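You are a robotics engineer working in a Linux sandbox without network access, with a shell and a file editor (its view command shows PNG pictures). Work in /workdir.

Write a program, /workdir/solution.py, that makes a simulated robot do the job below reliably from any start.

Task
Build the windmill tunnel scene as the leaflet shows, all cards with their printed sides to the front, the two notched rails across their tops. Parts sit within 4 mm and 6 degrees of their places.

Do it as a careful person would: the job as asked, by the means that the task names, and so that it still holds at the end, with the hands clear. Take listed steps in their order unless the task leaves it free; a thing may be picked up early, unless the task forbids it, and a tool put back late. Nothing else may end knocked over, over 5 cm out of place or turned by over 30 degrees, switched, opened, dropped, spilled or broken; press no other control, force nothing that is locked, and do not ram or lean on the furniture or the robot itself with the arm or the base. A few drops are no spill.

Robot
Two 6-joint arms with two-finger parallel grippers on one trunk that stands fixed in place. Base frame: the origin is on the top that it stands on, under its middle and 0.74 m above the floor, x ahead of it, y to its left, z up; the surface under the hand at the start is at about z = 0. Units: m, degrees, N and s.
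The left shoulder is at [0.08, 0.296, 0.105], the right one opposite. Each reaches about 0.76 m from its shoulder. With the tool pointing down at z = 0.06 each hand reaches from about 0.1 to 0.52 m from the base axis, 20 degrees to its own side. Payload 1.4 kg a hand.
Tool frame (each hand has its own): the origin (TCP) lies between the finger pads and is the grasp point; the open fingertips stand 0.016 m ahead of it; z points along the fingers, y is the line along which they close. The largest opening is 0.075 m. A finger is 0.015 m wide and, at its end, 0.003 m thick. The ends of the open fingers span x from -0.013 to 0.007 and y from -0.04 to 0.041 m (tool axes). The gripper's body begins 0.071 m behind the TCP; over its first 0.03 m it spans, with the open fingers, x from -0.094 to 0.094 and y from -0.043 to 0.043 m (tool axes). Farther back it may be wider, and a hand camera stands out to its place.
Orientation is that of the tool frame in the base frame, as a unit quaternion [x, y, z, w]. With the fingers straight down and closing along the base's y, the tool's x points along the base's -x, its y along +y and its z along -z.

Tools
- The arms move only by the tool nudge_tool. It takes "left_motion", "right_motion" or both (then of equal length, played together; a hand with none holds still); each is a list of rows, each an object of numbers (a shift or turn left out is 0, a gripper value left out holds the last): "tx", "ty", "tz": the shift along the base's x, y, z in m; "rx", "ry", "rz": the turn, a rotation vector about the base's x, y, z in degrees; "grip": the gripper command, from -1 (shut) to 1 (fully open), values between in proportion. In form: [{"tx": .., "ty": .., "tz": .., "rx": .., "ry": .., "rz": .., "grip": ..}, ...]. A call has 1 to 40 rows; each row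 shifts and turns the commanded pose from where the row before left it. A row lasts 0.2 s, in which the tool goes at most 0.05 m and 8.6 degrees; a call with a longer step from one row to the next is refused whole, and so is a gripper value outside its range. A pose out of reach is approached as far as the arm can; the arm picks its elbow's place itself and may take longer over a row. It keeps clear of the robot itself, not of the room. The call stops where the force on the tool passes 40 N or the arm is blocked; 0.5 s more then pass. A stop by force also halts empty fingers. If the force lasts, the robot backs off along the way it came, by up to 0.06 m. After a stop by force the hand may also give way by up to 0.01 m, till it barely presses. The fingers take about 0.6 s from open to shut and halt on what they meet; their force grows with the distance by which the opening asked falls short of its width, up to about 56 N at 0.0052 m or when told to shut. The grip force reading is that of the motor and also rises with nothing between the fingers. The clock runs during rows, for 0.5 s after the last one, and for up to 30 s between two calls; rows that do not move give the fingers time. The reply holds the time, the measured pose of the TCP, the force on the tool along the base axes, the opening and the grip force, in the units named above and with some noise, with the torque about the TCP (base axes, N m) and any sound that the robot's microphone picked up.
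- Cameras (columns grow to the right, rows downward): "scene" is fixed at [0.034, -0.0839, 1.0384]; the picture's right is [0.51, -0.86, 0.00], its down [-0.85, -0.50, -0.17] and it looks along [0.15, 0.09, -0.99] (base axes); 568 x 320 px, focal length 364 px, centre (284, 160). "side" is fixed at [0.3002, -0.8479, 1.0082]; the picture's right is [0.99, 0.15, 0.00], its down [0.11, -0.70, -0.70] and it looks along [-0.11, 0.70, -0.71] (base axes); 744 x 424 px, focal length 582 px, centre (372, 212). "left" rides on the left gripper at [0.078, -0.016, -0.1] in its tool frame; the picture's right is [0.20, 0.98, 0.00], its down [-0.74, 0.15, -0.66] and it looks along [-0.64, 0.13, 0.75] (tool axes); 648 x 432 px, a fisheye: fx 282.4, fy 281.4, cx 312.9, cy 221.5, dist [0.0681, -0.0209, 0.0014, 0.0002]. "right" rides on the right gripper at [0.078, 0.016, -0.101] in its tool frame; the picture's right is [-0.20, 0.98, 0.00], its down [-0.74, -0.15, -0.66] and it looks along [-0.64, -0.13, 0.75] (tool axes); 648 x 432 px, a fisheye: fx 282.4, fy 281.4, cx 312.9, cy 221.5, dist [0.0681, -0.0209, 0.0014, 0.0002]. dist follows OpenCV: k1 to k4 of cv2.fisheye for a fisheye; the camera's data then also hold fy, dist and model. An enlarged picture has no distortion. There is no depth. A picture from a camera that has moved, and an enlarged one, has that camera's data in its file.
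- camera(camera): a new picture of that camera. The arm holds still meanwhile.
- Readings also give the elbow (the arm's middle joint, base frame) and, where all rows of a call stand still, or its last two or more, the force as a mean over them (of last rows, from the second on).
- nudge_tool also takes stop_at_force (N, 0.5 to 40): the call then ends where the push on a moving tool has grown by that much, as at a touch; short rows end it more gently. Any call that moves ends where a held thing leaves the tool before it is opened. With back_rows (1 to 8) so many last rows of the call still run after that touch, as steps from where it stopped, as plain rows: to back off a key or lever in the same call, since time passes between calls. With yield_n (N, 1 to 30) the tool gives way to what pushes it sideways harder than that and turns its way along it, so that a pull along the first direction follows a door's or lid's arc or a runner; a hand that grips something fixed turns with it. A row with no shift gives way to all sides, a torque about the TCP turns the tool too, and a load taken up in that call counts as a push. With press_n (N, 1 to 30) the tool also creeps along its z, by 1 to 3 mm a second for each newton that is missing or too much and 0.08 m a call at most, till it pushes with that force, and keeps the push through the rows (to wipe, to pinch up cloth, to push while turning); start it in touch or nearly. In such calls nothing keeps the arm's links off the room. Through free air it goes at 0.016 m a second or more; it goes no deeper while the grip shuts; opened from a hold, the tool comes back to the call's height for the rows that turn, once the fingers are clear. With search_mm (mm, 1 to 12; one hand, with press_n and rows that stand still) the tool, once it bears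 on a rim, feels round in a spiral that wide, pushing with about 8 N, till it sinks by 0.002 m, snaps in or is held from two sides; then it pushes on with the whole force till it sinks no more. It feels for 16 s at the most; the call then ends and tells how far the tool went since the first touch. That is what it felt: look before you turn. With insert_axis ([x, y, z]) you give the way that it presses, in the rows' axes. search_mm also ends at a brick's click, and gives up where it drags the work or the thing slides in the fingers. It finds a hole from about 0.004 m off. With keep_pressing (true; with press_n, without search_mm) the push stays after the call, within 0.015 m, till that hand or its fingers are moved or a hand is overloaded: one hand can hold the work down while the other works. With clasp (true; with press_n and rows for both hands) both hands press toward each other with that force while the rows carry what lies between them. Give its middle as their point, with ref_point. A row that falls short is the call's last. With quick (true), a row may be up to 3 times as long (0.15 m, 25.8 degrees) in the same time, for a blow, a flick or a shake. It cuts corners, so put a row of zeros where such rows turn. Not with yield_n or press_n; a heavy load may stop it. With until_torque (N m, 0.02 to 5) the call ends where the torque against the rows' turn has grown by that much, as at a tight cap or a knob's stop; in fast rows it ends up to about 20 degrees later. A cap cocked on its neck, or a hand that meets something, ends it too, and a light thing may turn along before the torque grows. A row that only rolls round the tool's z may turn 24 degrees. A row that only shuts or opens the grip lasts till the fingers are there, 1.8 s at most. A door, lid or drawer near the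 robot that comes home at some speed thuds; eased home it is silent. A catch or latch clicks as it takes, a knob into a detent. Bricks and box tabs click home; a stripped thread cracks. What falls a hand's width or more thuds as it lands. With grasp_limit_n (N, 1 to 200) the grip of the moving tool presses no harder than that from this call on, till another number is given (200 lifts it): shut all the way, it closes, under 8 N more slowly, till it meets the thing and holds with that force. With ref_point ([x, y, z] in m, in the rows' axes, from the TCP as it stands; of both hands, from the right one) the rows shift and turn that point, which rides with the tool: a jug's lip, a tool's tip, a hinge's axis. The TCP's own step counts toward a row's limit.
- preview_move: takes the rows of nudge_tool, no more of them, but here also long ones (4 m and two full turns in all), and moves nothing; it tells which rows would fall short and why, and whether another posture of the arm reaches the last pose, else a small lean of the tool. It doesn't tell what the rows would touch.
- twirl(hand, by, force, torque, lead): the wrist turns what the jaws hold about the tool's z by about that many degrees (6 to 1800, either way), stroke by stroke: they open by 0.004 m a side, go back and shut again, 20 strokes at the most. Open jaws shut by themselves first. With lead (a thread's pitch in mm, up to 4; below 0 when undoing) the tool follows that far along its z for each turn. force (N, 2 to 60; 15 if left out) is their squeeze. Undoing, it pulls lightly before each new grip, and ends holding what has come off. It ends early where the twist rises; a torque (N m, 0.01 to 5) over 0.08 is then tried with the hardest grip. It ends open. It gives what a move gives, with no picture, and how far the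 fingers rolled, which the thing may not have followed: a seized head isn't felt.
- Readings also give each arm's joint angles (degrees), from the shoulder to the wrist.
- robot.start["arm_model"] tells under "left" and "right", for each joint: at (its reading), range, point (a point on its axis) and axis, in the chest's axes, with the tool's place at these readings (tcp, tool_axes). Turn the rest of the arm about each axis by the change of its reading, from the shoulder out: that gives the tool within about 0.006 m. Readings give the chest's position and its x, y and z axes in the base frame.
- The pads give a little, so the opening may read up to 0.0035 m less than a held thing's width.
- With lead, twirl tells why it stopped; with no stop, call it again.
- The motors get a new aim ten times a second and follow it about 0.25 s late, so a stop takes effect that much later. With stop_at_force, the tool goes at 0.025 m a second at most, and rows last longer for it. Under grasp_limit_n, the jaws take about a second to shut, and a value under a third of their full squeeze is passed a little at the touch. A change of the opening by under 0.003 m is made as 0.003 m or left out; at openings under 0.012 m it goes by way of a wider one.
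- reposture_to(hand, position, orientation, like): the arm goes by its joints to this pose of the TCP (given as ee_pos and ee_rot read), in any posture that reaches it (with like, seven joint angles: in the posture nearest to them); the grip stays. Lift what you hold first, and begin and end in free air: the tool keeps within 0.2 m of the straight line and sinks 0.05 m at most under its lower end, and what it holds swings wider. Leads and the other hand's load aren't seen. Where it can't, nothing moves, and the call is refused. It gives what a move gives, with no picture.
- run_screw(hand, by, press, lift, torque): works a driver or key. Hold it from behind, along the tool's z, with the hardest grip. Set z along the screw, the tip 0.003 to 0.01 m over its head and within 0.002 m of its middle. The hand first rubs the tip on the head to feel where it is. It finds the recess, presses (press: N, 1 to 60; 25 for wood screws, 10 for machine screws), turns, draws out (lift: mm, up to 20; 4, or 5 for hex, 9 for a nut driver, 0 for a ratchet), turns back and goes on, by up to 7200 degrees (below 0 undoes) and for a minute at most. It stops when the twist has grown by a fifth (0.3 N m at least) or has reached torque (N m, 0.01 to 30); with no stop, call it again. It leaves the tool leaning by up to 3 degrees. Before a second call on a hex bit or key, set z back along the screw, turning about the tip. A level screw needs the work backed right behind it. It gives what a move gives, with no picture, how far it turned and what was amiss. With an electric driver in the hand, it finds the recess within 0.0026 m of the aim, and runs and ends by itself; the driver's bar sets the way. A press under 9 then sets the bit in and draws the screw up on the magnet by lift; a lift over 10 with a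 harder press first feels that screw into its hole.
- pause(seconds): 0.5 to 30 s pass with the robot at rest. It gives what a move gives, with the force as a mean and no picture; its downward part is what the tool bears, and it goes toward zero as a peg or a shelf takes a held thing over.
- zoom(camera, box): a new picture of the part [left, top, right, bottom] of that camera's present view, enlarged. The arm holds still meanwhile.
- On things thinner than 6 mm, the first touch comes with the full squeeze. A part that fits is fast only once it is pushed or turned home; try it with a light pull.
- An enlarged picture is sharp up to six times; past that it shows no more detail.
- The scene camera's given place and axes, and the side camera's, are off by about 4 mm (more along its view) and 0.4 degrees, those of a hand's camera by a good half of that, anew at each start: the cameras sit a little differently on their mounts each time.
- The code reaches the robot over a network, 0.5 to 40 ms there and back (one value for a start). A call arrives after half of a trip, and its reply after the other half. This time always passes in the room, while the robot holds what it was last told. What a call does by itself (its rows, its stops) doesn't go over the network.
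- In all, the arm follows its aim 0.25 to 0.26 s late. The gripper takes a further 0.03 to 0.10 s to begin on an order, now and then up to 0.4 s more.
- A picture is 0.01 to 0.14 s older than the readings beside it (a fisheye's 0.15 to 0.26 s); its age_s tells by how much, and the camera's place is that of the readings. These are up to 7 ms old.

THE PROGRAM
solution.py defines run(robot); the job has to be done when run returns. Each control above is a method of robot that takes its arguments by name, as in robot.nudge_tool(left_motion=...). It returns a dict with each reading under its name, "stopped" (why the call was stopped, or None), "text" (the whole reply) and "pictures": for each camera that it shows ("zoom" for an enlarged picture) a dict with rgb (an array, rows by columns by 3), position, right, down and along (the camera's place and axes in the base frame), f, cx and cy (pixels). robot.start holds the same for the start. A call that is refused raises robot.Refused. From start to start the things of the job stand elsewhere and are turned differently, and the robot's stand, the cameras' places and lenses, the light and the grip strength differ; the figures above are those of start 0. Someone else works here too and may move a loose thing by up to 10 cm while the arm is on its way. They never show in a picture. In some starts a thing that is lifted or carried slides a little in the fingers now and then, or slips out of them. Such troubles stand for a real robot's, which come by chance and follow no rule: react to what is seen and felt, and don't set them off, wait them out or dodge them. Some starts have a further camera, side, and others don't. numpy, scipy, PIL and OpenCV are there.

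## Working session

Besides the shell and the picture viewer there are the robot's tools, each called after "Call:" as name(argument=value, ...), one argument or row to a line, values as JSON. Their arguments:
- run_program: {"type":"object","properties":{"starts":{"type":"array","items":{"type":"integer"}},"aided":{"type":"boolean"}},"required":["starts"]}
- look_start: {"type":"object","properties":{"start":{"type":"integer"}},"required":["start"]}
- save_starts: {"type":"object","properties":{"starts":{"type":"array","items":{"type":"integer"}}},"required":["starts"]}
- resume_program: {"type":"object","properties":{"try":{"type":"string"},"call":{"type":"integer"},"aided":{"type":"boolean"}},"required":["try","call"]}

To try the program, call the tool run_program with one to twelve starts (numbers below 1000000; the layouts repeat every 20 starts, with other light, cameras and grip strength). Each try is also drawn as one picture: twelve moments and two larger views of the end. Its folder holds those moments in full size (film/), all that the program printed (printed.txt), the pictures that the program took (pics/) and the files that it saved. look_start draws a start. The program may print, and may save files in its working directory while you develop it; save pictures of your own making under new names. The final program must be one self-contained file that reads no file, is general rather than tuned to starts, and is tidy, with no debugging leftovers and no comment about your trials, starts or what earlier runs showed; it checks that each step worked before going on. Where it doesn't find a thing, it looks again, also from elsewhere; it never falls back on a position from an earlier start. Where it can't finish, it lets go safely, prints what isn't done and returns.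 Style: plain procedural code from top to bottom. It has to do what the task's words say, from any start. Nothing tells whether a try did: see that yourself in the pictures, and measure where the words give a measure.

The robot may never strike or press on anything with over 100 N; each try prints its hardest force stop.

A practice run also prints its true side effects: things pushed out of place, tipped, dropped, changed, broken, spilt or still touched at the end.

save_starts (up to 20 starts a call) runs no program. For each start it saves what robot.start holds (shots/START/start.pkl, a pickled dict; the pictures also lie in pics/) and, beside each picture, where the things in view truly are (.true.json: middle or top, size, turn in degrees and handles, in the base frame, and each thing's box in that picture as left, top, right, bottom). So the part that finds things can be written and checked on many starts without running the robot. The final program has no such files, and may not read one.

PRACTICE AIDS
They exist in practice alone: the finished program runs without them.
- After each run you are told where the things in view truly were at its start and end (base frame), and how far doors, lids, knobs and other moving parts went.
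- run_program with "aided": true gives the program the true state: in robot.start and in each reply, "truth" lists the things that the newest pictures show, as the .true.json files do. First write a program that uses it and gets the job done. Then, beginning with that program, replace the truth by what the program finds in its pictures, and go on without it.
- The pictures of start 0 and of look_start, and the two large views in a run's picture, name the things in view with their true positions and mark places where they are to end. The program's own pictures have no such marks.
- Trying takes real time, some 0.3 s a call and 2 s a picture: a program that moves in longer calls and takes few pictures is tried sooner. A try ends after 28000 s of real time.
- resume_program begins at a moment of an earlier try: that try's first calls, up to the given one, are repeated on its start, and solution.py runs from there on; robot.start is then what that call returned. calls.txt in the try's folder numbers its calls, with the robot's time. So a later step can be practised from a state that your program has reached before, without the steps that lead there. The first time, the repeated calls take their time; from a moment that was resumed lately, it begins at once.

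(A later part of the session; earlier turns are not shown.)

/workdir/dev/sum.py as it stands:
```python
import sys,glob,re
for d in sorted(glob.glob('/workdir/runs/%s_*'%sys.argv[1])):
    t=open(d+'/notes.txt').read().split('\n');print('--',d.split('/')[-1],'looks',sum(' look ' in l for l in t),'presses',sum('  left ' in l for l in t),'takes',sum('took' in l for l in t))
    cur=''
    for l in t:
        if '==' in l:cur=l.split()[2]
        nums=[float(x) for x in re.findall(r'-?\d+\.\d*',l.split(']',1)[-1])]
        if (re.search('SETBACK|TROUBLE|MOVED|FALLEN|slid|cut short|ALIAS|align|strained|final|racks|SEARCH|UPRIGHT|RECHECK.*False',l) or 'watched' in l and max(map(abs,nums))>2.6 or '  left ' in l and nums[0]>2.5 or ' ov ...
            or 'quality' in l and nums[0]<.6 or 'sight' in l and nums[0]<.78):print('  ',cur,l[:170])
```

View /workdir/runs/022_start57/film.png

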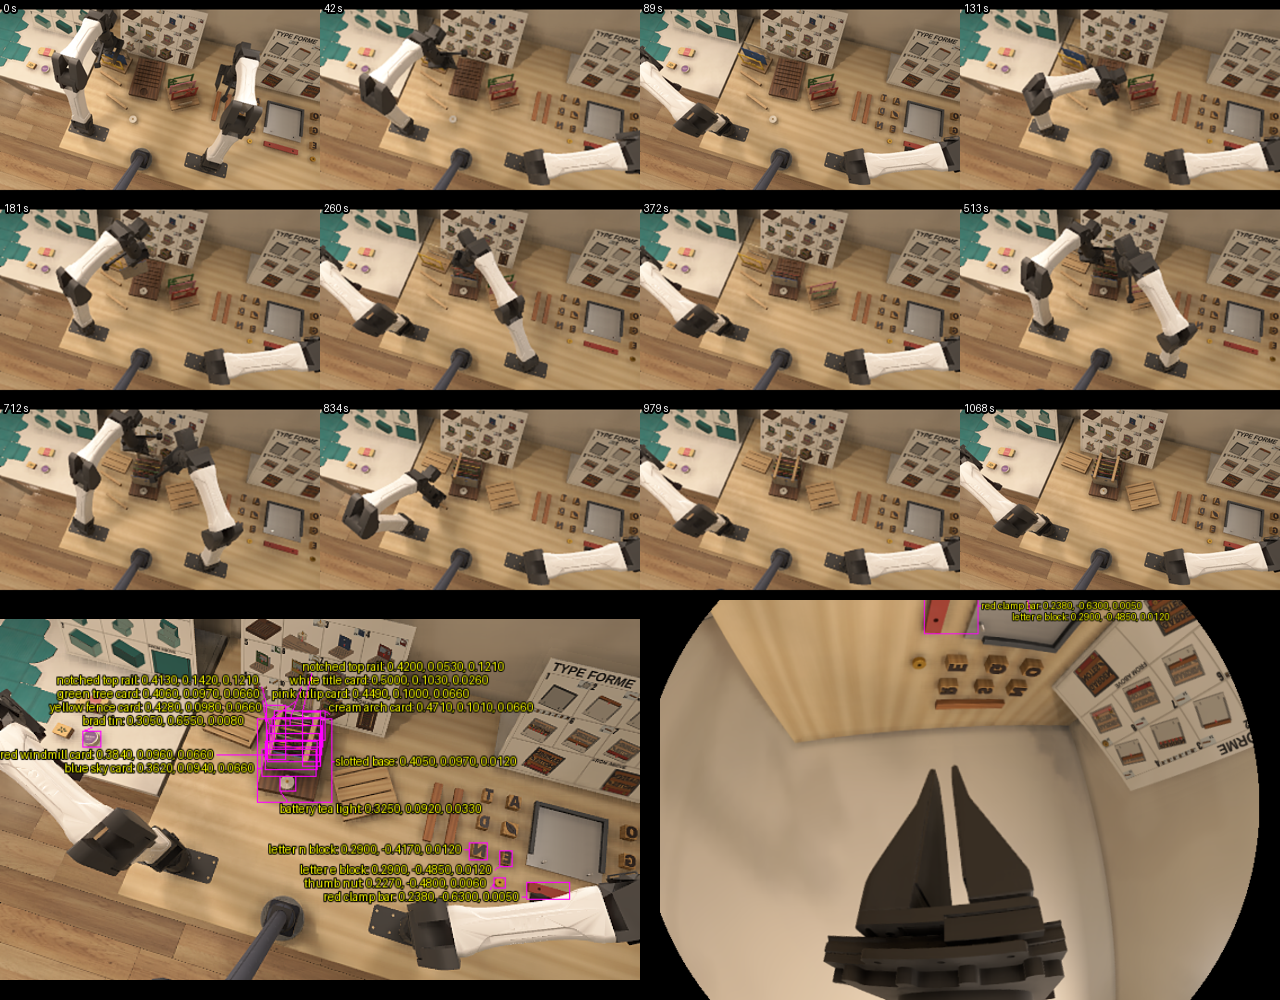

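Call:
run_program(
  starts=[50,51,52,54,55,56,58,59,60,61,62,64],
  aided=true,
)

```text
start 50: the program ran to its end; ended at 830 s after 682 calls; force stops 0; side effects: none; picture: runs/023_start50/film.png
truly, at the start (base frame, m): slotted base middle [0.389, 0.079, 0.012], turned -87.0 degrees; cream arch card middle [0.483, 0.263, 0.063], turned -89.0 degrees; pink tulip card middle [0.374, -0.117, 0.063], turned -72.0 degrees; yellow fence card middle [0.412, 0.262, 0.063], turned -89.0 degrees; green tree card middle [0.408, -0.105, 0.063], turned -72.0 degrees; red windmill card middle [0.34, -0.128, 0.063], turned -72.0 degrees; blue sky card middle [0.448, 0.263, 0.063], turned -89.0 degrees; white title card middle [0.304, -0.139, 0.023], turned -72.0 degrees; battery tea light middle [0.143, 0.001, 0.018], turned -44.0 degrees; notched top rail middle [0.227, 0.219, 0.012], turned -9.0 degrees; notched top rail middle [0.333, 0.256, 0.012], turned 22.0 degrees; spacing stick middle [0.36, -0.29, 0.007], turned 0.0 degrees; spacing stick middle [0.36, -0.345, 0.007], turned 0.0 degrees; card rack middle [0.449, 0.263, 0.01], turned -89.0 degrees; letter d block middle [0.365, -0.417, 0.012], turned -90.0 degrees; letter t block middle [0.44, -0.417, 0.012], turned -90.0 degrees
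truly, at the end (base frame, m): slotted base middle [0.389, 0.08, 0.012], turned -87.0 degrees; cream arch card middle [0.323, 0.076, 0.066], turned -87.0 degrees; pink tulip card middle [0.345, 0.078, 0.066], turned -87.0 degrees; yellow fence card middle [0.367, 0.078, 0.066], turned -87.0 degrees; green tree card middle [0.389, 0.08, 0.066], turned -87.0 degrees; red windmill card middle [0.411, 0.081, 0.066], turned -87.0 degrees; blue sky card middle [0.433, 0.082, 0.066], turned -87.0 degrees; white title card middle [0.294, 0.075, 0.026], turned -87.0 degrees; battery tea light middle [0.47, 0.084, 0.033], turned -82.0 degrees; notched top rail middle [0.376, 0.124, 0.121], turned 93.0 degrees; notched top rail middle [0.38, 0.034, 0.121], turned 93.0 degrees; red clamp bar middle [0.238, -0.63, 0.005], turned -90.0 degrees; thumb nut middle [0.227, -0.48, 0.006], turned 90.0 degrees; letter e block middle [0.29, -0.485, 0.012], turned -90.0 degrees; brad tin middle [0.305, 0.655, 0.008], turned -80.0 degrees; letter n block middle [0.29, -0.417, 0.012], turned -90.0 degrees
The scene is built.

start 51: the program ran to its end; ended at 812 s after 752 calls; force stops 0; side effects: none; picture: runs/023_start51/film.png
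truly, at the start (base frame, m): slotted base middle [0.339, 0.054, 0.012], turned -93.0 degrees; cream arch card middle [0.405, 0.238, 0.063], turned -97.0 degrees; pink tulip card middle [0.3, -0.197, 0.063], turned -86.0 degrees; yellow fence card middle [0.338, 0.247, 0.063], turned -97.0 degrees; green tree card middle [0.336, -0.194, 0.063], turned -86.0 degrees; red windmill card middle [0.264, -0.199, 0.063], turned -86.0 degrees; blue sky card middle [0.369, 0.243, 0.063], turned -97.0 degrees; white title card middle [0.227, -0.201, 0.023], turned -86.0 degrees; battery tea light middle [0.166, -0.203, 0.018], turned 153.0 degrees; notched top rail middle [0.114, 0.166, 0.012], turned -1.0 degrees; notched top rail middle [0.158, 0.219, 0.012], turned -10.0 degrees; card rack middle [0.371, 0.243, 0.01], turned -97.0 degrees; spacing stick middle [0.31, -0.34, 0.007], turned 0.0 degrees; spacing stick middle [0.31, -0.395, 0.007], turned 0.0 degrees; card rack middle [0.281, -0.198, 0.01], turned -86.0 degrees; letter t block middle [0.39, -0.467, 0.012], turned -90.0 degrees
truly, at the end (base frame, m): slotted base middle [0.339, 0.054, 0.012], turned -93.0 degrees; cream arch card middle [0.272, 0.057, 0.066], turned -93.0 degrees; pink tulip card middle [0.296, 0.056, 0.066], turned -93.0 degrees; yellow fence card middle [0.318, 0.054, 0.066], turned -93.0 degrees; green tree card middle [0.338, 0.054, 0.066], turned -93.0 degrees; red windmill card middle [0.359, 0.053, 0.066], turned -93.0 degrees; blue sky card middle [0.384, 0.052, 0.066], turned -93.0 degrees; white title card middle [0.226, -0.202, 0.023], turned -86.0 degrees; battery tea light middle [0.421, 0.049, 0.033], turned -168.0 degrees; notched top rail middle [0.114, 0.166, 0.012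], turned -1.0 degrees; notched top rail middle [0.158, 0.219, 0.012], turned -10.0 degrees; thumb nut middle [0.177, -0.53, 0.006], turned 90.0 degrees; letter e block middle [0.24, -0.535, 0.012], turned -90.0 degrees; brad tin middle [0.255, 0.605, 0.008], turned -80.0 degrees; letter n block middle [0.24, -0.467, 0.012], turned -90.0 degrees; leaf block middle [0.315, -0.535, 0.012], turned -90.0 degrees
Setback: the rail 1 isn't where it was
Setback: the rail 1 isn't where it was
Setback: the rail 1 isn't where it was
Setback: the rail 1 isn't where it was
Setback: the rail 1 isn't where it was
Setback: the rail 1 isn't where it was
Setback: the rail 1 isn't where it was
Stopped: too many setbacks
Not in place: rail 1, rail 2, title

start 52: the program did not end by itself; ended at 85 s after 53 calls; force stops 0; side effects: none; picture: runs/023_start52/film.png
truly, at the start (base frame, m): slotted base middle [0.335, 0.102, 0.012], turned -83.0 degrees; cream arch card middle [0.429, 0.312, 0.063], turned -94.0 degrees; pink tulip card middle [0.368, -0.085, 0.063], turned -94.0 degrees; yellow fence card middle [0.357, 0.318, 0.063], turned -94.0 degrees; green tree card middle [0.404, -0.087, 0.063], turned -94.0 degrees; red windmill card middle [0.332, -0.082, 0.063], turned -94.0 degrees; blue sky card middle [0.393, 0.315, 0.063], turned -94.0 degrees; white title card middle [0.294, -0.079, 0.023], turned -94.0 degrees; battery tea light middle [0.139, 0.123, 0.018], turned 2.0 degrees; notched top rail middle [0.129, 0.234, 0.012], turned 0.0 degrees; notched top rail middle [0.191, 0.238, 0.012], turned 5.0 degrees; spacing stick middle [0.36, -0.29, 0.007], turned 0.0 degrees; spacing stick middle [0.36, -0.345, 0.007], turned 0.0 degrees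; card rack middle [0.395, 0.315, 0.01], turned -94.0 degrees; letter d block middle [0.365, -0.417, 0.012], turned -90.0 degrees; letter t block middle [0.44, -0.417, 0.012], turned -90.0 degrees
truly, at the end (base frame, m): slotted base middle [0.335, 0.102, 0.012], turned -83.0 degrees; cream arch card middle [0.429, 0.312, 0.063], turned -94.0 degrees; pink tulip card middle [0.368, -0.085, 0.063], turned -94.0 degrees; yellow fence card middle [0.357, 0.318, 0.063], turned -94.0 degrees; green tree card middle [0.404, -0.087, 0.063], turned -94.0 degrees; red windmill card middle [0.332, -0.082, 0.063], turned -94.0 degrees; blue sky card middle [0.393, 0.315, 0.063], turned -94.0 degrees; white title card middle [0.294, -0.079, 0.023], turned -94.0 degrees; battery tea light middle [0.139, 0.123, 0.018], turned 2.0 degrees; notched top rail middle [0.129, 0.234, 0.012], turned 0.0 degrees; notched top rail middle [0.191, 0.238, 0.012], turned 5.0 degrees; red clamp bar middle [0.238, -0.63, 0.005], turned -90.0 degrees; letter e block middle [0.29, -0.485, 0.012], turned -90.0 degrees; brad tin middle [0.305, 0.655, 0.008], turned -80.0 degrees; letter n block middle [0.29, -0.417, 0.012], turned -90.0 degrees; leaf block middle [0.365, -0.485, 0.012], turned -90.0 degrees

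start 54: the program ran to its end; ended at 950 s after 812 calls; force stops 0; side effects: none; picture: runs/023_start54/film.png
truly, at the start (base frame, m): slotted base middle [0.4, 0.101, 0.012], turned -85.0 degrees; cream arch card middle [0.445, 0.282, 0.063], turned -92.0 degrees; pink tulip card middle [0.426, -0.118, 0.063], turned -65.0 degrees; yellow fence card middle [0.373, 0.285, 0.063], turned -92.0 degrees; green tree card middle [0.458, -0.102, 0.063], turned -65.0 degrees; red windmill card middle [0.393, -0.133, 0.063], turned -65.0 degrees; blue sky card middle [0.409, 0.284, 0.063], turned -92.0 degrees; white title card middle [0.359, -0.149, 0.023], turned -65.0 degrees; battery tea light middle [0.155, 0.098, 0.018], turned -91.0 degrees; notched top rail middle [0.219, 0.293, 0.012], turned 28.0 degrees; notched top rail middle [0.31, 0.319, 0.012], turned 6.0 degrees; spacing stick middle [0.36, -0.29, 0.007], turned 0.0 degrees; spacing stick middle [0.36, -0.345, 0.007], turned 0.0 degrees; card rack middle [0.411, 0.283, 0.01], turned -92.0 degrees; letter d block middle [0.365, -0.417, 0.012], turned -90.0 degrees; letter t block middle [0.44, -0.417, 0.012], turned -90.0 degrees
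truly, at the end (base frame, m): slotted base middle [0.399, 0.101, 0.012], turned -85.0 degrees; cream arch card middle [0.334, 0.094, 0.066], turned -85.0 degrees; pink tulip card middle [0.356, 0.096, 0.066], turned -85.0 degrees; yellow fence card middle [0.378, 0.099, 0.066], turned -85.0 degrees; green tree card middle [0.4, 0.101, 0.066], turned -85.0 degrees; red windmill card middle [0.421, 0.103, 0.066], turned -85.0 degrees; blue sky card middle [0.443, 0.105, 0.066], turned -85.0 degrees; white title card middle [0.305, 0.092, 0.026], turned -85.0 degrees; battery tea light middle [0.48, 0.109, 0.033], turned 174.0 degrees; notched top rail middle [0.393, 0.055, 0.121], turned 96.0 degrees; notched top rail middle [0.385, 0.144, 0.121], turned -84.0 degrees; thumb nut middle [0.227, -0.48, 0.006], turned 90.0 degrees; red clamp bar middle [0.238, -0.63, 0.005], turned -90.0 degrees; letter e block middle [0.29, -0.485, 0.012], turned -90.0 degrees; brad tin middle [0.305, 0.655, 0.008], turned -80.0 degrees; letter n block middle [0.29, -0.417, 0.012], turned -90.0 degrees
Setback: the light isn't where it was
Setback: the rail 2 isn't all the way home
The scene is built.

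start 55: the program ran to its end; ended at 822 s after 695 calls; force stops 0; side effects: none; picture: runs/023_start55/film.png
truly, at the start (base frame, m): slotted base middle [0.362, 0.125, 0.012], turned -86.0 degrees; cream arch card middle [0.459, 0.348, 0.063], turned -89.0 degrees; pink tulip card middle [0.369, -0.093, 0.063], turned -120.0 degrees; yellow fence card middle [0.387, 0.346, 0.063], turned -89.0 degrees; green tree card middle [0.4, -0.111, 0.063], turned -120.0 degrees; red windmill card middle [0.338, -0.075, 0.063], turned -120.0 degrees; blue sky card middle [0.423, 0.347, 0.063], turned -89.0 degrees; white title card middle [0.305, -0.056, 0.023], turned -120.0 degrees; battery tea light middle [0.158, 0.074, 0.018], turned 135.0 degrees; notched top rail middle [0.173, 0.278, 0.012], turned 2.0 degrees; notched top rail middle [0.25, 0.299, 0.012], turned -169.0 degrees; spacing stick middle [0.36, -0.295, 0.007], turned 0.0 degrees; spacing stick middle [0.36, -0.24, 0.007], turned 0.0 degrees; card rack middle [0.425, 0.347, 0.01], turned -89.0 degrees; letter d block middle [0.365, -0.367, 0.012], turned -90.0 degrees; letter t block middle [0.44, -0.367, 0.012], turned -90.0 degrees
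truly, at the end (base frame, m): slotted base middle [0.362, 0.125, 0.012], turned -86.0 degrees; cream arch card middle [0.297, 0.12, 0.066], turned -86.0 degrees; pink tulip card middle [0.318, 0.121, 0.066], turned -86.0 degrees; yellow fence card middle [0.34, 0.123, 0.066], turned -86.0 degrees; green tree card middle [0.362, 0.124, 0.066], turned -86.0 degrees; red windmill card middle [0.384, 0.126, 0.066], turned -86.0 degrees; blue sky card middle [0.406, 0.128, 0.066], turned -86.0 degrees; white title card middle [0.268, 0.118, 0.026], turned -86.0 degrees; battery tea light middle [0.443, 0.131, 0.033], turned -1.0 degrees; notched top rail middle [0.355, 0.079, 0.121], turned -86.0 degrees; notched top rail middle [0.348, 0.168, 0.121], turned -86.0 degrees; red clamp bar middle [0.238, -0.58, 0.005], turned -90.0 degrees; thumb nut middle [0.227, -0.43, 0.006], turned 90.0 degrees; letter e block middle [0.29, -0.435, 0.012], turned -90.0 degrees; brad tin middle [0.305, 0.705, 0.008], turned -80.0 degrees; type chase middle [0.375, -0.58, 0.013], turned -90.0 degrees
The scene is built.

start 56: the program ran to its end; ended at 835 s after 715 calls; force stops 0; side effects: none; picture: runs/023_start56/film.png
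truly, at the start (base frame, m): slotted base middle [0.35, 0.089, 0.012], turned -86.0 degrees; cream arch card middle [0.437, 0.293, 0.063], turned -92.0 degrees; pink tulip card middle [0.434, -0.141, 0.063], turned -118.0 degrees; yellow fence card middle [0.365, 0.295, 0.063], turned -92.0 degrees; green tree card middle [0.466, -0.158, 0.063], turned -118.0 degrees; red windmill card middle [0.402, -0.124, 0.063], turned -118.0 degrees; blue sky card middle [0.401, 0.294, 0.063], turned -92.0 degrees; white title card middle [0.369, -0.106, 0.023], turned -118.0 degrees; battery tea light middle [0.201, -0.064, 0.018], turned -128.0 degrees; notched top rail middle [0.174, 0.159, 0.012], turned -9.0 degrees; notched top rail middle [0.268, 0.306, 0.012], turned 130.0 degrees; spacing stick middle [0.36, -0.29, 0.007], turned 0.0 degrees; spacing stick middle [0.36, -0.345, 0.007], turned 0.0 degrees; card rack middle [0.402, 0.294, 0.01], turned -92.0 degrees; letter d block middle [0.365, -0.417, 0.012], turned -90.0 degrees; letter t block middle [0.44, -0.417, 0.012], turned -90.0 degrees
truly, at the end (base frame, m): slotted base middle [0.35, 0.089, 0.012], turned -86.0 degrees; cream arch card middle [0.284, 0.083, 0.066], turned -85.0 degrees; pink tulip card middle [0.306, 0.085, 0.066], turned -85.0 degrees; yellow fence card middle [0.328, 0.086, 0.066], turned -85.0 degrees; green tree card middle [0.35, 0.088, 0.066], turned -86.0 degrees; red windmill card middle [0.372, 0.09, 0.066], turned -86.0 degrees; blue sky card middle [0.394, 0.092, 0.066], turned -86.0 degrees; white title card middle [0.255, 0.081, 0.026], turned -86.0 degrees; battery tea light middle [0.431, 0.095, 0.033], turned -104.0 degrees; notched top rail middle [0.336, 0.132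, 0.121], turned 95.0 degrees; notched top rail middle [0.343, 0.042, 0.121], turned 95.0 degrees; thumb nut middle [0.227, -0.48, 0.006], turned 90.0 degrees; red clamp bar middle [0.238, -0.63, 0.005], turned -90.0 degrees; brad tin middle [0.305, 0.655, 0.008], turned -80.0 degrees; letter e block middle [0.29, -0.485, 0.012], turned -90.0 degrees; letter n block middle [0.29, -0.417, 0.012], turned -90.0 degrees
The scene is built.

start 58: the program ran to its end; ended at 811 s after 684 calls; force stops 0; side effects: none; picture: runs/023_start58/film.png
truly, at the start (base frame, m): slotted base middle [0.332, 0.091, 0.012], turned -91.0 degrees; cream arch card middle [0.424, 0.284, 0.063], turned -99.0 degrees; pink tulip card middle [0.382, -0.137, 0.063], turned -80.0 degrees; yellow fence card middle [0.353, 0.295, 0.063], turned -99.0 degrees; green tree card middle [0.418, -0.131, 0.063], turned -80.0 degrees; red windmill card middle [0.347, -0.143, 0.063], turned -80.0 degrees; blue sky card middle [0.388, 0.29, 0.063], turned -99.0 degrees; white title card middle [0.31, -0.15, 0.023], turned -80.0 degrees; battery tea light middle [0.186, -0.083, 0.018], turned -97.0 degrees; notched top rail middle [0.201, 0.279, 0.012], turned 2.0 degrees; notched top rail middle [0.254, 0.297, 0.012], turned 5.0 degrees; spacing stick middle [0.36, -0.29, 0.007], turned 0.0 degrees; spacing stick middle [0.36, -0.345, 0.007], turned 0.0 degrees; card rack middle [0.39, 0.289, 0.01], turned -99.0 degrees; letter d block middle [0.365, -0.417, 0.012], turned -90.0 degrees; letter t block middle [0.44, -0.417, 0.012], turned -90.0 degrees
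truly, at the end (base frame, m): slotted base middle [0.332, 0.091, 0.012], turned -91.0 degrees; cream arch card middle [0.266, 0.093, 0.066], turned -92.0 degrees; pink tulip card middle [0.288, 0.092, 0.066], turned -91.0 degrees; yellow fence card middle [0.311, 0.091, 0.066], turned -91.0 degrees; green tree card middle [0.333, 0.091, 0.066], turned -91.0 degrees; red windmill card middle [0.354, 0.09, 0.066], turned -92.0 degrees; blue sky card middle [0.377, 0.09, 0.066], turned -92.0 degrees; white title card middle [0.238, 0.094, 0.026], turned -91.0 degrees; battery tea light middle [0.414, 0.089, 0.033], turned 122.0 degrees; notched top rail middle [0.321, 0.046, 0.121], turned -92.0 degrees; notched top rail middle [0.323, 0.136, 0.121], turned 88.0 degrees; thumb nut middle [0.227, -0.48, 0.006], turned 90.0 degrees; red clamp bar middle [0.238, -0.63, 0.005], turned -90.0 degrees; letter e block middle [0.29, -0.485, 0.012], turned -90.0 degrees; letter n block middle [0.29, -0.417, 0.012], turned -90.0 degrees; brad tin middle [0.305, 0.655, 0.008], turned -80.0 degrees
The scene is built.

start 59: the program ran to its end; ended at 809 s after 672 calls; force stops 0; side effects: none; picture: runs/023_start59/film.png
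truly, at the start (base frame, m): slotted base middle [0.338, 0.151, 0.012], turned -96.0 degrees; cream arch card middle [0.407, 0.335, 0.063], turned -104.0 degrees; pink tulip card middle [0.384, -0.048, 0.063], turned -104.0 degrees; yellow fence card middle [0.337, 0.353, 0.063], turned -104.0 degrees; green tree card middle [0.419, -0.057, 0.063], turned -104.0 degrees; red windmill card middle [0.349, -0.039, 0.063], turned -104.0 degrees; blue sky card middle [0.372, 0.344, 0.063], turned -104.0 degrees; white title card middle [0.312, -0.03, 0.023], turned -104.0 degrees; battery tea light middle [0.153, -0.022, 0.018], turned -109.0 degrees; notched top rail middle [0.173, 0.25, 0.012], turned -169.0 degrees; notched top rail middle [0.249, 0.323, 0.012], turned 24.0 degrees; letter t block middle [0.39, -0.367, 0.012], turned -90.0 degrees; spacing stick middle [0.31, -0.295, 0.007], turned 0.0 degrees; spacing stick middle [0.31, -0.24, 0.007], turned 0.0 degrees; letter d block middle [0.315, -0.367, 0.012], turned -90.0 degrees; letter a block middle [0.39, -0.435, 0.012], turned -90.0 degrees
truly, at the end (base frame, m): slotted base middle [0.338, 0.151, 0.012], turned -96.0 degrees; cream arch card middle [0.273, 0.158, 0.066], turned -96.0 degrees; pink tulip card middle [0.295, 0.156, 0.066], turned -96.0 degrees; yellow fence card middle [0.317, 0.153, 0.066], turned -96.0 degrees; green tree card middle [0.339, 0.151, 0.066], turned -96.0 degrees; red windmill card middle [0.361, 0.148, 0.066], turned -96.0 degrees; blue sky card middle [0.382, 0.146, 0.066], turned -96.0 degrees; white title card middle [0.244, 0.161, 0.026], turned -96.0 degrees; battery tea light middle [0.42, 0.142, 0.033], turned -95.0 degrees; notched top rail middle [0.322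, 0.107, 0.121], turned -97.0 degrees; notched top rail middle [0.333, 0.196, 0.121], turned 83.0 degrees; red clamp bar middle [0.188, -0.58, 0.005], turned -90.0 degrees; letter e block middle [0.24, -0.435, 0.012], turned -90.0 degrees; thumb nut middle [0.177, -0.43, 0.006], turned 90.0 degrees; type chase middle [0.325, -0.58, 0.013], turned -90.0 degrees; leaf block middle [0.315, -0.435, 0.012], turned -90.0 degrees
The scene is built.

start 60: the program ran to its end; ended at 739 s after 672 calls; force stops 0; side effects: none; picture: runs/023_start60/film.png
truly, at the start (base frame, m): slotted base middle [0.353, 0.106, 0.012], turned -89.0 degrees; cream arch card middle [0.392, 0.311, 0.063], turned -67.0 degrees; pink tulip card middle [0.32, -0.136, 0.063], turned -56.0 degrees; yellow fence card middle [0.325, 0.284, 0.063], turned -67.0 degrees; green tree card middle [0.35, -0.116, 0.063], turned -56.0 degrees; red windmill card middle [0.291, -0.157, 0.063], turned -56.0 degrees; blue sky card middle [0.358, 0.298, 0.063], turned -67.0 degrees; white title card middle [0.26, -0.178, 0.023], turned -56.0 degrees; battery tea light middle [0.077, 0.074, 0.018], turned -74.0 degrees; notched top rail middle [0.161, 0.311, 0.012], turned 22.0 degrees; notched top rail middle [0.222, 0.279, 0.012], turned 1.0 degrees; card rack middle [0.36, 0.298, 0.01], turned -67.0 degrees; spacing stick middle [0.31, -0.29, 0.007], turned 0.0 degrees; spacing stick middle [0.31, -0.345, 0.007], turned 0.0 degrees; letter t block middle [0.39, -0.417, 0.012], turned -90.0 degrees; letter d block middle [0.315, -0.417, 0.012], turned -90.0 degrees
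truly, at the end (base frame, m): slotted base middle [0.353, 0.106, 0.012], turned -89.0 degrees; cream arch card middle [0.287, 0.105, 0.066], turned -89.0 degrees; pink tulip card middle [0.309, 0.106, 0.066], turned -89.0 degrees; yellow fence card middle [0.331, 0.106, 0.066], turned -89.0 degrees; green tree card middle [0.353, 0.106, 0.066], turned -89.0 degrees; red windmill card middle [0.375, 0.107, 0.066], turned -89.0 degrees; blue sky card middle [0.397, 0.107, 0.066], turned -89.0 degrees; white title card middle [0.26, -0.178, 0.023], turned -56.0 degrees; battery tea light middle [0.435, 0.107, 0.033], turned 166.0 degrees; notched top rail middle [0.343, 0.061, 0.121], turned -89.0 degrees; notched top rail middle [0.222, 0.279, 0.012], turned 1.0 degrees; thumb nut middle [0.177, -0.48, 0.006], turned 90.0 degrees; letter e block middle [0.24, -0.485, 0.012], turned -90.0 degrees; red clamp bar middle [0.188, -0.63, 0.005], turned -90.0 degrees; brad tin middle [0.255, 0.655, 0.008], turned -80.0 degrees; letter n block middle [0.24, -0.417, 0.012], turned -90.0 degrees
truly, parts that move: teal mailer right inner wall turns from 90 (shut) to 0 (open) degrees: -0 at the start, -0 to -0 on the way, -0 at the end
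Setback: no grasp for the rail 2
Setback: no grasp for the rail 2
Setback: no grasp for the rail 2
Setback: no grasp for the rail 2
Setback: no grasp for the rail 2
Setback: no grasp for the rail 2
Setback: no grasp for the rail 2
Stopped: too many setbacks
Not in place: rail 2, title

start 61: the program ran to its end; ended at 430 s after 199 calls; force stops 0; side effects: none; picture: runs/023_start61/film.png
truly, at the start (base frame, m): slotted base middle [0.325, 0.128, 0.012], turned -94.0 degrees; cream arch card middle [0.416, 0.345, 0.063], turned -107.0 degrees; pink tulip card middle [0.395, -0.088, 0.063], turned -101.0 degrees; yellow fence card middle [0.347, 0.366, 0.063], turned -107.0 degrees; green tree card middle [0.43, -0.095, 0.063], turned -101.0 degrees; red windmill card middle [0.359, -0.081, 0.063], turned -101.0 degrees; blue sky card middle [0.381, 0.356, 0.063], turned -107.0 degrees; white title card middle [0.322, -0.074, 0.023], turned -101.0 degrees; battery tea light middle [0.086, 0.083, 0.018], turned -95.0 degrees; notched top rail middle [0.165, 0.32, 0.012], turned -16.0 degrees; notched top rail middle [0.262, 0.303, 0.012], turned 172.0 degrees; letter t block middle [0.39, -0.367, 0.012], turned -90.0 degrees; spacing stick middle [0.31, -0.295, 0.007], turned 0.0 degrees; spacing stick middle [0.31, -0.24, 0.007], turned 0.0 degrees; letter d block middle [0.315, -0.367, 0.012], turned -90.0 degrees; letter a block middle [0.39, -0.435, 0.012], turned -90.0 degrees
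truly, at the end (base frame, m): slotted base middle [0.325, 0.128, 0.012], turned -94.0 degrees; cream arch card middle [0.416, 0.345, 0.063], turned -107.0 degrees; pink tulip card middle [0.395, -0.088, 0.063], turned -101.0 degrees; yellow fence card middle [0.347, 0.366, 0.063], turned -107.0 degrees; green tree card middle [0.43, -0.095, 0.063], turned -101.0 degrees; red windmill card middle [0.359, -0.081, 0.063], turned -101.0 degrees; blue sky card middle [0.381, 0.356, 0.063], turned -107.0 degrees; white title card middle [0.322, -0.074, 0.023], turned -101.0 degrees; battery tea light middle [0.086, 0.083, 0.018], turned -95.0 degrees; notched top rail middle [0.165, 0.32, 0.012], turned -16.0 degrees; notched top rail middle [0.262, 0.303, 0.012], turned 172.0 degrees; red clamp bar middle [0.188, -0.58, 0.005], turned -90.0 degrees; letter e block middle [0.24, -0.435, 0.012], turned -90.0 degrees; thumb nut middle [0.177, -0.43, 0.006], turned 90.0 degrees; type chase middle [0.325, -0.58, 0.013], turned -90.0 degrees; leaf block middle [0.315, -0.435, 0.012], turned -90.0 degrees
Setback: the rail 2 can't be found
Setback: the rail 2 can't be found
Setback: the rail 2 can't be found
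Setback: the rail 2 can't be found
Setback: the rail 2 can't be found
Setback: the rail 2 can't be found
Setback: the rail 2 can't be found
Stopped: too many setbacks
Not in place: light, blue, red, green, yellow, pink, cream, rail 1, rail 2, title

start 62: the program ran to its end; ended at 838 s after 725 calls; force stops 0; side effects: none; picture: runs/023_start62/film.png
truly, at the start (base frame, m): slotted base middle [0.382, 0.072, 0.012], turned -89.0 degrees; cream arch card middle [0.422, 0.277, 0.063], turned -87.0 degrees; pink tulip card middle [0.363, -0.132, 0.063], turned -103.0 degrees; yellow fence card middle [0.35, 0.273, 0.063], turned -87.0 degrees; green tree card middle [0.398, -0.14, 0.063], turned -103.0 degrees; red windmill card middle [0.328, -0.124, 0.063], turned -103.0 degrees; blue sky card middle [0.386, 0.275, 0.063], turned -87.0 degrees; white title card middle [0.291, -0.116, 0.023], turned -103.0 degrees; battery tea light middle [0.176, -0.065, 0.018], turned -136.0 degrees; notched top rail middle [0.194, 0.3, 0.012], turned 32.0 degrees; notched top rail middle [0.288, 0.28, 0.012], turned 178.0 degrees; card rack middle [0.388, 0.275, 0.01], turned -87.0 degrees; spacing stick middle [0.36, -0.29, 0.007], turned 0.0 degrees; spacing stick middle [0.36, -0.345, 0.007], turned 0.0 degrees; letter d block middle [0.365, -0.417, 0.012], turned -90.0 degrees; letter t block middle [0.44, -0.417, 0.012], turned -90.0 degrees
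truly, at the end (base frame, m): slotted base middle [0.382, 0.072, 0.012], turned -89.0 degrees; cream arch card middle [0.316, 0.07, 0.066], turned -89.0 degrees; pink tulip card middle [0.338, 0.071, 0.066], turned -89.0 degrees; yellow fence card middle [0.36, 0.071, 0.066], turned -89.0 degrees; green tree card middle [0.382, 0.072, 0.066], turned -89.0 degrees; red windmill card middle [0.404, 0.072, 0.066], turned -89.0 degrees; blue sky card middle [0.426, 0.072, 0.066], turned -89.0 degrees; white title card middle [0.287, 0.071, 0.026], turned -89.0 degrees; battery tea light middle [0.463, 0.074, 0.033], turned 64.0 degrees; notched top rail middle [0.372, 0.026, 0.121], turned 91.0 degrees; notched top rail middle [0.37, 0.117, 0.121], turned -89.0 degrees; red clamp bar middle [0.238, -0.63, 0.005], turned -90.0 degrees; thumb nut middle [0.227, -0.48, 0.006], turned 90.0 degrees; letter e block middle [0.29, -0.485, 0.012], turned -90.0 degrees; brad tin middle [0.305, 0.655, 0.008], turned -80.0 degrees; letter n block middle [0.29, -0.417, 0.012], turned -90.0 degrees
The scene is built.

start 64: the program ran to its end; ended at 797 s after 660 calls; force stops 0; side effects: none; picture: runs/023_start64/film.png
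truly, at the start (base frame, m): slotted base middle [0.321, 0.136, 0.012], turned -83.0 degrees; cream arch card middle [0.434, 0.36, 0.063], turned -93.0 degrees; pink tulip card middle [0.361, -0.087, 0.063], turned -86.0 degrees; yellow fence card middle [0.363, 0.364, 0.063], turned -93.0 degrees; green tree card middle [0.397, -0.084, 0.063], turned -86.0 degrees; red windmill card middle [0.325, -0.09, 0.063], turned -86.0 degrees; blue sky card middle [0.399, 0.362, 0.063], turned -93.0 degrees; white title card middle [0.288, -0.092, 0.023], turned -86.0 degrees; battery tea light middle [0.133, 0.023, 0.018], turned 49.0 degrees; notched top rail middle [0.145, 0.288, 0.012], turned -17.0 degrees; notched top rail middle [0.24, 0.323, 0.012], turned 35.0 degrees; spacing stick middle [0.36, -0.295, 0.007], turned 0.0 degrees; spacing stick middle [0.36, -0.24, 0.007], turned 0.0 degrees; letter d block middle [0.365, -0.367, 0.012], turned -90.0 degrees; letter t block middle [0.44, -0.367, 0.012], turned -90.0 degrees; letter n block middle [0.29, -0.367, 0.012], turned -90.0 degrees
truly, at the end (base frame, m): slotted base middle [0.321, 0.136, 0.012], turned -83.0 degrees; cream arch card middle [0.255, 0.128, 0.066], turned -83.0 degrees; pink tulip card middle [0.277, 0.13, 0.066], turned -82.0 degrees; yellow fence card middle [0.299, 0.134, 0.066], turned -83.0 degrees; green tree card middle [0.321, 0.136, 0.066], turned -83.0 degrees; red windmill card middle [0.343, 0.139, 0.066], turned -83.0 degrees; blue sky card middle [0.362, 0.141, 0.066], turned -83.0 degrees; white title card middle [0.288, -0.093, 0.023], turned -86.0 degrees; battery tea light middle [0.401, 0.145, 0.033], turned -143.0 degrees; notched top rail middle [0.214, 0.302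, 0.027], turned -16.0 degrees; notched top rail middle [0.24, 0.323, 0.012], turned 36.0 degrees; red clamp bar middle [0.238, -0.58, 0.005], turned -90.0 degrees; thumb nut middle [0.227, -0.43, 0.006], turned 90.0 degrees; letter e block middle [0.29, -0.435, 0.012], turned -90.0 degrees; brad tin middle [0.305, 0.705, 0.008], turned -80.0 degrees; type chase middle [0.375, -0.58, 0.013], turned -90.0 degrees
Setback: the rail 1 has slipped out of the hand
Setback: the rail 1 isn't where it was
Setback: the rail 1 isn't where it was
Setback: the rail 1 isn't where it was
Setback: the rail 1 isn't where it was
Setback: the rail 1 can't be found
Setback: the rail 1 isn't where it was
Stopped: too many setbacks
Not in place: rail 1, rail 2, title
```

```bash
cd /workdir && python3 dev/sum.py 023; python3 dev/ev.py 023
```

```text
-- 023_start50 looks 20 presses 10 takes 10
    [18]   racks [['68 0.89', '60 0.85'], ['57 0.82', '54 0.83']]
   green [36] strained
   rail [65]   UPRIGHT 1.0161568876170257
   title [82]   over [[0.3, 0.3, 9.8], [0.9, 0.3, 9.7]] [ -0.1 -10.7  -0.5]
-- 023_start51 looks 18 presses 9 takes 7
    [18]   racks [['61 0.87', '57 0.84'], ['57 0.84', '50 0.80']]
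   light [21]   left 4.7
   red [33]   left 11.7
   green [42]   left 11.7
   rail [67]   quality 0.22 rail 1
   rail [67] SETBACK the rail 1 isn't where it was
   rail [71]   quality 0.42 rail 1
   rail [71] SETBACK the rail 1 isn't where it was
   rail [75]   quality 0.44 rail 1
   rail [75] SETBACK the rail 1 isn't where it was
   rail [79]   quality 0.49 rail 1
   rail [79] SETBACK the rail 1 isn't where it was
   rail [83]   quality 0.49 rail 1
   rail [83] SETBACK the rail 1 isn't where it was
   rail [87]   quality 0.42 rail 1
   rail [87] SETBACK the rail 1 isn't where it was
   rail [91]   quality 0.49 rail 1
   rail [91] SETBACK the rail 1 isn't where it was
   rail [91] TROUBLE too many setbacks
-- 023_start52 looks 0 presses 0 takes 0
-- 023_start54 looks 30 presses 14 takes 11
    [18]   racks [['65 0.87', '64 0.88'], ['64 0.88', '52 0.82']]
   light [19]   quality 0.01 light
   light [19] SETBACK the light isn't where it was
   blue [30]   left 14.7
   rail [82] SETBACK the rail 2 isn't all the way home
   title [97]   left 3.3
   title [98]   over [[0.3, -0.6, 10.5], [0.7, -0.6, 10.6]] [  0.1 -11.1  -0.3]
   title [101]   left 2.8
   title [102]   over [[-0.2, 0.3, 15.2], [0.2, 0.3, 14.9]] [ -0.3 -10.1  -0.3]
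   title [107]   over [[-0.1, 0.5, 10.4], [0.2, 0.5, 9.9]] [ -0.4 -10.6  -0.3]
-- 023_start55 looks 23 presses 11 takes 10
    [18]   racks [['77 0.88', '60 0.88'], ['60 0.88', '62 0.82']]
   green [39]   left 12.1
   title [85]   over [[0.1, 1.1, 12.5], [-0.0, 1.1, 12.9]] [  0.3 -10.1   0.1]
-- 023_start56 looks 26 presses 12 takes 10
    [18]   racks [['57 0.78', '66 0.86'], ['64 0.83', '49 0.77']]
   red [33]   left 13.8
   red [35]   watched [[-0.1, 1.9, 2.2], [-0.6, 1.9, 3.6]]
   pink [56]   left 12.3
   rail [73]   UPRIGHT 2.2351791332616
   title [90]   over [[0.7, 0.6, 12.0], [0.9, 0.6, 12.1]] [  0.1 -10.7  -0.2]
-- 023_start58 looks 22 presses 11 takes 10
    [18]   racks [['62 0.86', '54 0.83'], ['53 0.82', '48 0.81']]
   green [39]   left 11.8
   rail [68]   UPRIGHT -1.1160733032984926
   title [85]   over [[-0.3, 1.2, 10.5], [-0.0, 1.2, 10.3]] [ -0.2 -10.3  -0.2]
-- 023_start59 looks 24 presses 11 takes 10
    [18]   racks [['61 0.84', '57 0.84'], ['57 0.84', '51 0.80']]
   light [21]   left 6.0
   yellow [46]   watched [[-0.4, -0.0, -3.6], [0.2, -0.0, -4.3]]
-- 023_start60 looks 19 presses 9 takes 8
    [18]   racks [['69 0.89', '56 0.82'], ['53 0.80', '54 0.84']]
   blue [27]   left 16.5
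   red [35]   watched [[0.4, 7.2, -6.7], [0.5, 7.0, 0.9]]
   rail [65]   quality 0.59 rail 1
   rail [65] strained
   rail [69]   UPRIGHT -1.926371933620774
   rail [70]   UPRIGHT -1.9082356903624142
   rail [73] SETBACK no grasp for the rail 2
   rail [75] SETBACK no grasp for the rail 2
   rail [77] SETBACK no grasp for the rail 2
   rail [79] SETBACK no grasp for the rail 2
   rail [81] SETBACK no grasp for the rail 2
   rail [83] SETBACK no grasp for the rail 2
   rail [85] SETBACK no grasp for the rail 2
   rail [85] TROUBLE too many setbacks
-- 023_start61 looks 0 presses 0 takes 0
    [20] SETBACK the rail 2 can't be found
    [26] SETBACK the rail 2 can't be found
    [32] SETBACK the rail 2 can't be found
    [38] SETBACK the rail 2 can't be found
    [44] SETBACK the rail 2 can't be found
    [50] SETBACK the rail 2 can't be found
    [56] SETBACK the rail 2 can't be found
    [56] TROUBLE too many setbacks
-- 023_start62 looks 25 presses 12 takes 10
    [18]   racks [['64 0.87', '64 0.90'], ['63 0.90', '51 0.81']]
   light [21]   left 4.0
   green [39]   left 14.0
   rail [77]   UPRIGHT -2.1245236290154956
   rail [78]   UPRIGHT -1.754971306835107
   title [86]   left 4.3
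   title [87]   over [[0.3, 3.4, 15.8], [0.9, 3.4, 16.2]] [  0.3 -10.6  -0.5]
   title [91]   over [[-0.1, 0.3, 10.2], [0.1, 0.3, 10.3]] [  0.  -10.3  -0.2]
-- 023_start64 looks 14 presses 7 takes 8
    [18]   racks [['70 0.88', '65 0.85'], ['64 0.83', '58 0.84']]
   pink [50]   watched [[0.0, -0.6, -2.8], [0.3, -0.6, -0.5]]
   rail [61] cut short: stopped in row 6 (left hand): the held thing left the tool; the commanded pose is now the measured one []
   rail [61] SETBACK the rail 1 has slipped out of the hand
   rail [64]   quality 0.24 rail 1
   rail [64] SETBACK the rail 1 isn't where it was
   rail [69]   quality 0.21 rail 1
   rail [69] SETBACK the rail 1 isn't where it was
   rail [72]   quality 0.24 rail 1
   rail [72] SETBACK the rail 1 isn't where it was
   rail [75]   quality 0.21 rail 1
   rail [75] SETBACK the rail 1 isn't where it was
   rail [81] SETBACK the rail 1 can't be found
   rail [87]   quality 0.23 rail 1
   rail [87] SETBACK the rail 1 isn't where it was
   rail [87] TROUBLE too many setbacks
023_start50 087   cards x  0  0  0 -0 -0 -0 | rail-1 -0,-0,0 t0 rail+1 0,-0,0 t0 title -0,-0,0 t0 light -1,-0,0 t0 WORST 0.9 10
023_start51 092   cards x  1 -2 -1  1  1 -1 | light 0,-1,0 t0 WORST 2.0 7
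023_start52 015   cards x  .  .  .  .  .  . |  WORST 0.0 0
023_start54 112   cards x  0  0  1  1  1  1 | rail-1 1,-0,0 t0 rail+1 1,-1,0 t0 title 1,-1,0 t0 light -1,1,0 t0 WORST 1.5 10
023_start55 090   cards x  0  0 -0 -0 -0  1 | rail-1 1,-0,0 t0 rail+1 0,-1,0 t0 title 1,-0,0 t0 light -1,0,0 t0 WORST 1.1 10
023_start56 095   cards x  0  0 -0 -0 -0 -0 | rail-1 1,-1,0 t0 rail+1 0,-1,0 t0 title -0,-1,0 t0 light -1,0,0 t0 WORST 1.6 10
023_start58 090   cards x  1  0  1  1 -0 -0 | rail-1 1,-0,0 t0 rail+1 1,-0,0 t0 title 1,1,0 t0 light 0,-1,0 t0 WORST 1.7 10
023_start59 088   cards x  0  1  1  1  1  1 | rail-1 -0,-0,0 t0 rail+1 1,-1,0 t0 title 0,0,0 t0 light 0,-0,0 t0 WORST 1.5 10
023_start60 086   cards x  0  0 -0  0  0 -0 | rail-1 0,0,0 t0 light 0,-0,0 t0 WORST 0.8 8
023_start61 057   cards x  .  .  .  .  .  . |  WORST 0.0 0
023_start62 096   cards x -0 -0 -0 -0 -0 -0 | rail-1 0,-1,0 t0 rail+1 -0,0,0 t0 title -0,1,0 t0 light -1,1,0 t0 WORST 1.1 10
023_start64 088   cards x -3  0  0 -0 -0 -0 | light -1,-1,0 t0 WORST 2.7 7
```

```bash
cd /workdir
ls runs/023_start52; cat runs/023_start52/printed.txt | tail; tail -5 runs/023_start52/notes.txt; tail -3 runs/023_start52/calls.txt | cut -c1-300; echo; sed -n '/\[6[4-9]\]/p' runs/023_start51/notes.txt | cut -c1-200; echo; sed -n '/\[1[5-9]\]\|\[20\]/p' runs/023_start61/notes.txt | cut -c1-200; echo; sed -n '/\[7[2-3]\]/p' runs/023_start60/notes.txt | cut -c1-200 | head -20; echo;  sed -n '/\[5[89]\]\|\[6[0-4]\]/p' runs/023_start64/notes.txt | cut -c1-200
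```

```text
calls.txt
film
film.png
fit001.jpg
fit003.jpg
fit004.jpg
fit005.jpg
fit006.jpg
fit007.jpg
fit008.jpg
fit009.jpg
fit010.jpg
fit011.jpg
fit012.jpg
fit013.jpg
fit014.jpg
fit015.jpg
log001.pkl
log002.pkl
log003.pkl
log004.pkl
log005.pkl
log006.pkl
log007.pkl
log008.pkl
log009.pkl
log010.pkl
log011.pkl
log012.pkl
log013.pkl
log014.pkl
log015.pkl
notes.txt
pics
play.txt
printed.txt
scene001.png
scene015.png
solution.py
[12]   sight 0.85
[13]   sight 0.89
[14]   sight 0.88
[14] right 6 misfit 1.9 [ 0.   0.   0.1 -1.   1.2 -0.1] [ 1.6 -2.  -1.2] [1.5 1.8]
[15]   locate base ['0.92', '0.92', '0.92', '0.79']
51 84.4 s zoom
52 84.5 s zoom
53 84.5 s zoom

[64]   quality 0.80 base
[64]   set cream match 0.86 [0.  0.2 0. ] [ 0.  -0.9 -0. ]
[65]   quality 0.76 base
[65]   over [[0.0, -0.5, -0.0], [0.2, -0.5, 0.0]] [ 0.  -1.4 -0.1]
[65] == rail 1 left merit -3.1 0.0 base [-11.  45.] [-0.1  0.  -1. ] [ 0.   0.  16.1]
[65] == rail 1 left merit -3.2 0.0 base [-11.  45.] [-0.2  0.  -1. ] [-22.    0.   16.7]
[65] == rail 1 left merit -3.2 0.0 base [-11.  45.] [-0.1  0.  -1. ] [-22.    0.   16.1]
[65] == rail 1 left merit -4.1 0.0 base [-11.  45.] [-0.3  0.  -1. ] [-22.    0.   17.3]
[65] == rail 1 left merit -4.6 0.0 base [-11.  45.] [-0.  0. -1.] [22.   0.  15.5]
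[65] == rail 1 left merit -5.4 0.0 base [-11. -45.] [ 0.6  0.  -0.8] [-22.    0.   19.5]
[65] == rail 1 left merit -5.8 0.0 base [-11. -45.] [ 0.6  0.  -0.8] [-22.   0.  20.]
[65] == rail 1 right merit -6.3 0.0 base [-11. -45.] [ 0.6  0.  -0.8] [-22.    0.   19.5]
[65]   watch seen 1.00 facing 0.62 [ 68.7  25.4  71.4  68.7  62.  -74.8]
[66]   quality 0.71 rail 1
[67]   quality 0.22 rail 1
[67] SETBACK the rail 1 isn't where it was
[68]   locate base ['0.86', '0.85', '0.85', '0.85']
[68]   locate rack 2 ['0.83', '0.83', '0.81', '0.75']
[68]   locate rack 1 ['0.84', '0.84', '0.84', '0.56']
[68]   locate rail 1 ['0.67', '0.66', '0.65', '0.43']
[68]   locate rail 2 ['0.59', '0.59', '0.56', '0.43']
[68]   leaflet 0.48000000000000015 0.4556674342855548
[69] == rail 1 left merit -3.1 0.0 base [-11.  45.] [-0.1  0.  -1. ] [ 0.   0.  16.1]
[69] == rail 1 left merit -3.2 0.0 base [-11.  45.] [-0.1  0.  -1. ] [-22.    0.   16.1]
[69] == rail 1 left merit -3.2 0.0 base [-11.  45.] [-0.2  0.  -1. ] [-22.    0.   16.7]
[69] == rail 1 left merit -4.1 0.0 base [-11.  45.] [-0.3  0.  -1. ] [-22.    0.   17.3]
[69] == rail 1 left merit -4.1 0.0 base [-11.  45.] [-0.  0. -1.] [ 0.   0.  15.5]
[69] == rail 1 left merit -4.5 0.0 base [-11.  45.] [-0.  0. -1.] [22.   0.  15.5]
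[69] == rail 1 left merit -5.1 0.0 base [-11. -45.] [ 0.6  0.  -0.8] [-22.    0.   19.5]
[69] == rail 1 left merit -5.6 0.0 base [-11. -45.] [ 0.6  0.  -0.8] [-22.   0.  20.]
[69] == rail 1 right merit -6.3 0.0 base [-11. -45.] [ 0.6  0.  -0.8] [-22.    0.   19.5]
[69]   watch seen 1.00 facing 0.62 [ 68.7  25.4  71.4  68.7  62.  -74.8]

[15]   locate base ['0.91', '0.91', '0.91', '0.81']
[15]   locate rack 2 ['0.77', '0.77', '0.72', '0.69']
[15]   locate rack 1 ['0.83', '0.83', '0.83', '0.63']
[15]   locate light ['0.76', '0.28', '0.25']
[15]   locate rail 1 ['0.70', '0.57', '0.48', '0.46']
[15]   locate rail 2 ['0.40', '0.39', '0.38', '0.34']
[16]   locate rail 2 ['0.44']
[17]   locate rail 2 ['0.40', '0.36', '0.30', '0.30']
[18]   locate rail 2 []
[19]   locate rail 2 []
[20]   locate rail 2 []
[20] SETBACK the rail 2 can't be found

[72]   quality 0.76 base
[72]   set rail 1 match 0.80 [-0.2  0.3 -0.1] [-0.1 -0.   0.1]
[73]   quality 0.76 base
[73]   over [[0.4, 1.0, -0.3], [0.4, 1.2, -0.0]] [-0.2 -0.1  0.1]
[73] SETBACK no grasp for the rail 2

[58]   quality 0.81 base
[58]   set cream match 0.85 [0.1 0.7 0. ] [ 0.  -0.1 -0.1]
[59]   quality 0.77 base
[59]   over [[0.0, 0.4, -0.0], [0.3, 0.4, -0.0]] [ 0.   0.1 -0.1]
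[59] == rail 1 left merit -3.9 0.0 base [-11. -45.] [-0.5  0.  -0.9] [22.  0. 19.]
[59]   watch seen 1.00 facing 0.14 [  1.2  -1.  120.8  82.2  97.   22.5]
[60]   quality 0.74 rail 1
[61]   quality 0.71 rail 1
[61]   found rail 1 0.74 [ 0.1 -1.2 -0.6]
[61] took rail 1 opening 11.2
[61] cut short: stopped in row 6 (left hand): the held thing left the tool; the commanded pose is now the measured one []
[61] SETBACK the rail 1 has slipped out of the hand
[62]   locate base ['0.82', '0.81', '0.81', '0.81']
[62]   locate rack 2 ['0.88', '0.88', '0.87', '0.80']
[62]   locate rack 1 ['0.85', '0.85', '0.85', '0.64']
[62]   locate rail 1 ['0.59', '0.50', '0.45', '0.45']
[62]   locate rail 2 ['0.78', '0.76', '0.76', '0.45']
[62]   leaflet 0.49800000000000016 0.45650129947527157
[63] == rail 1 left merit -1.3 0.0 base [-11.  45.] [ 0.2  0.  -1. ] [ 0.   0.  16.7]
[63]   watch seen 0.90 facing 0.57 [-40.7   2.8 121.9  83.   54.9 -70.9]
[64]   quality 0.24 rail 1
[64] SETBACK the rail 1 isn't where it was
```

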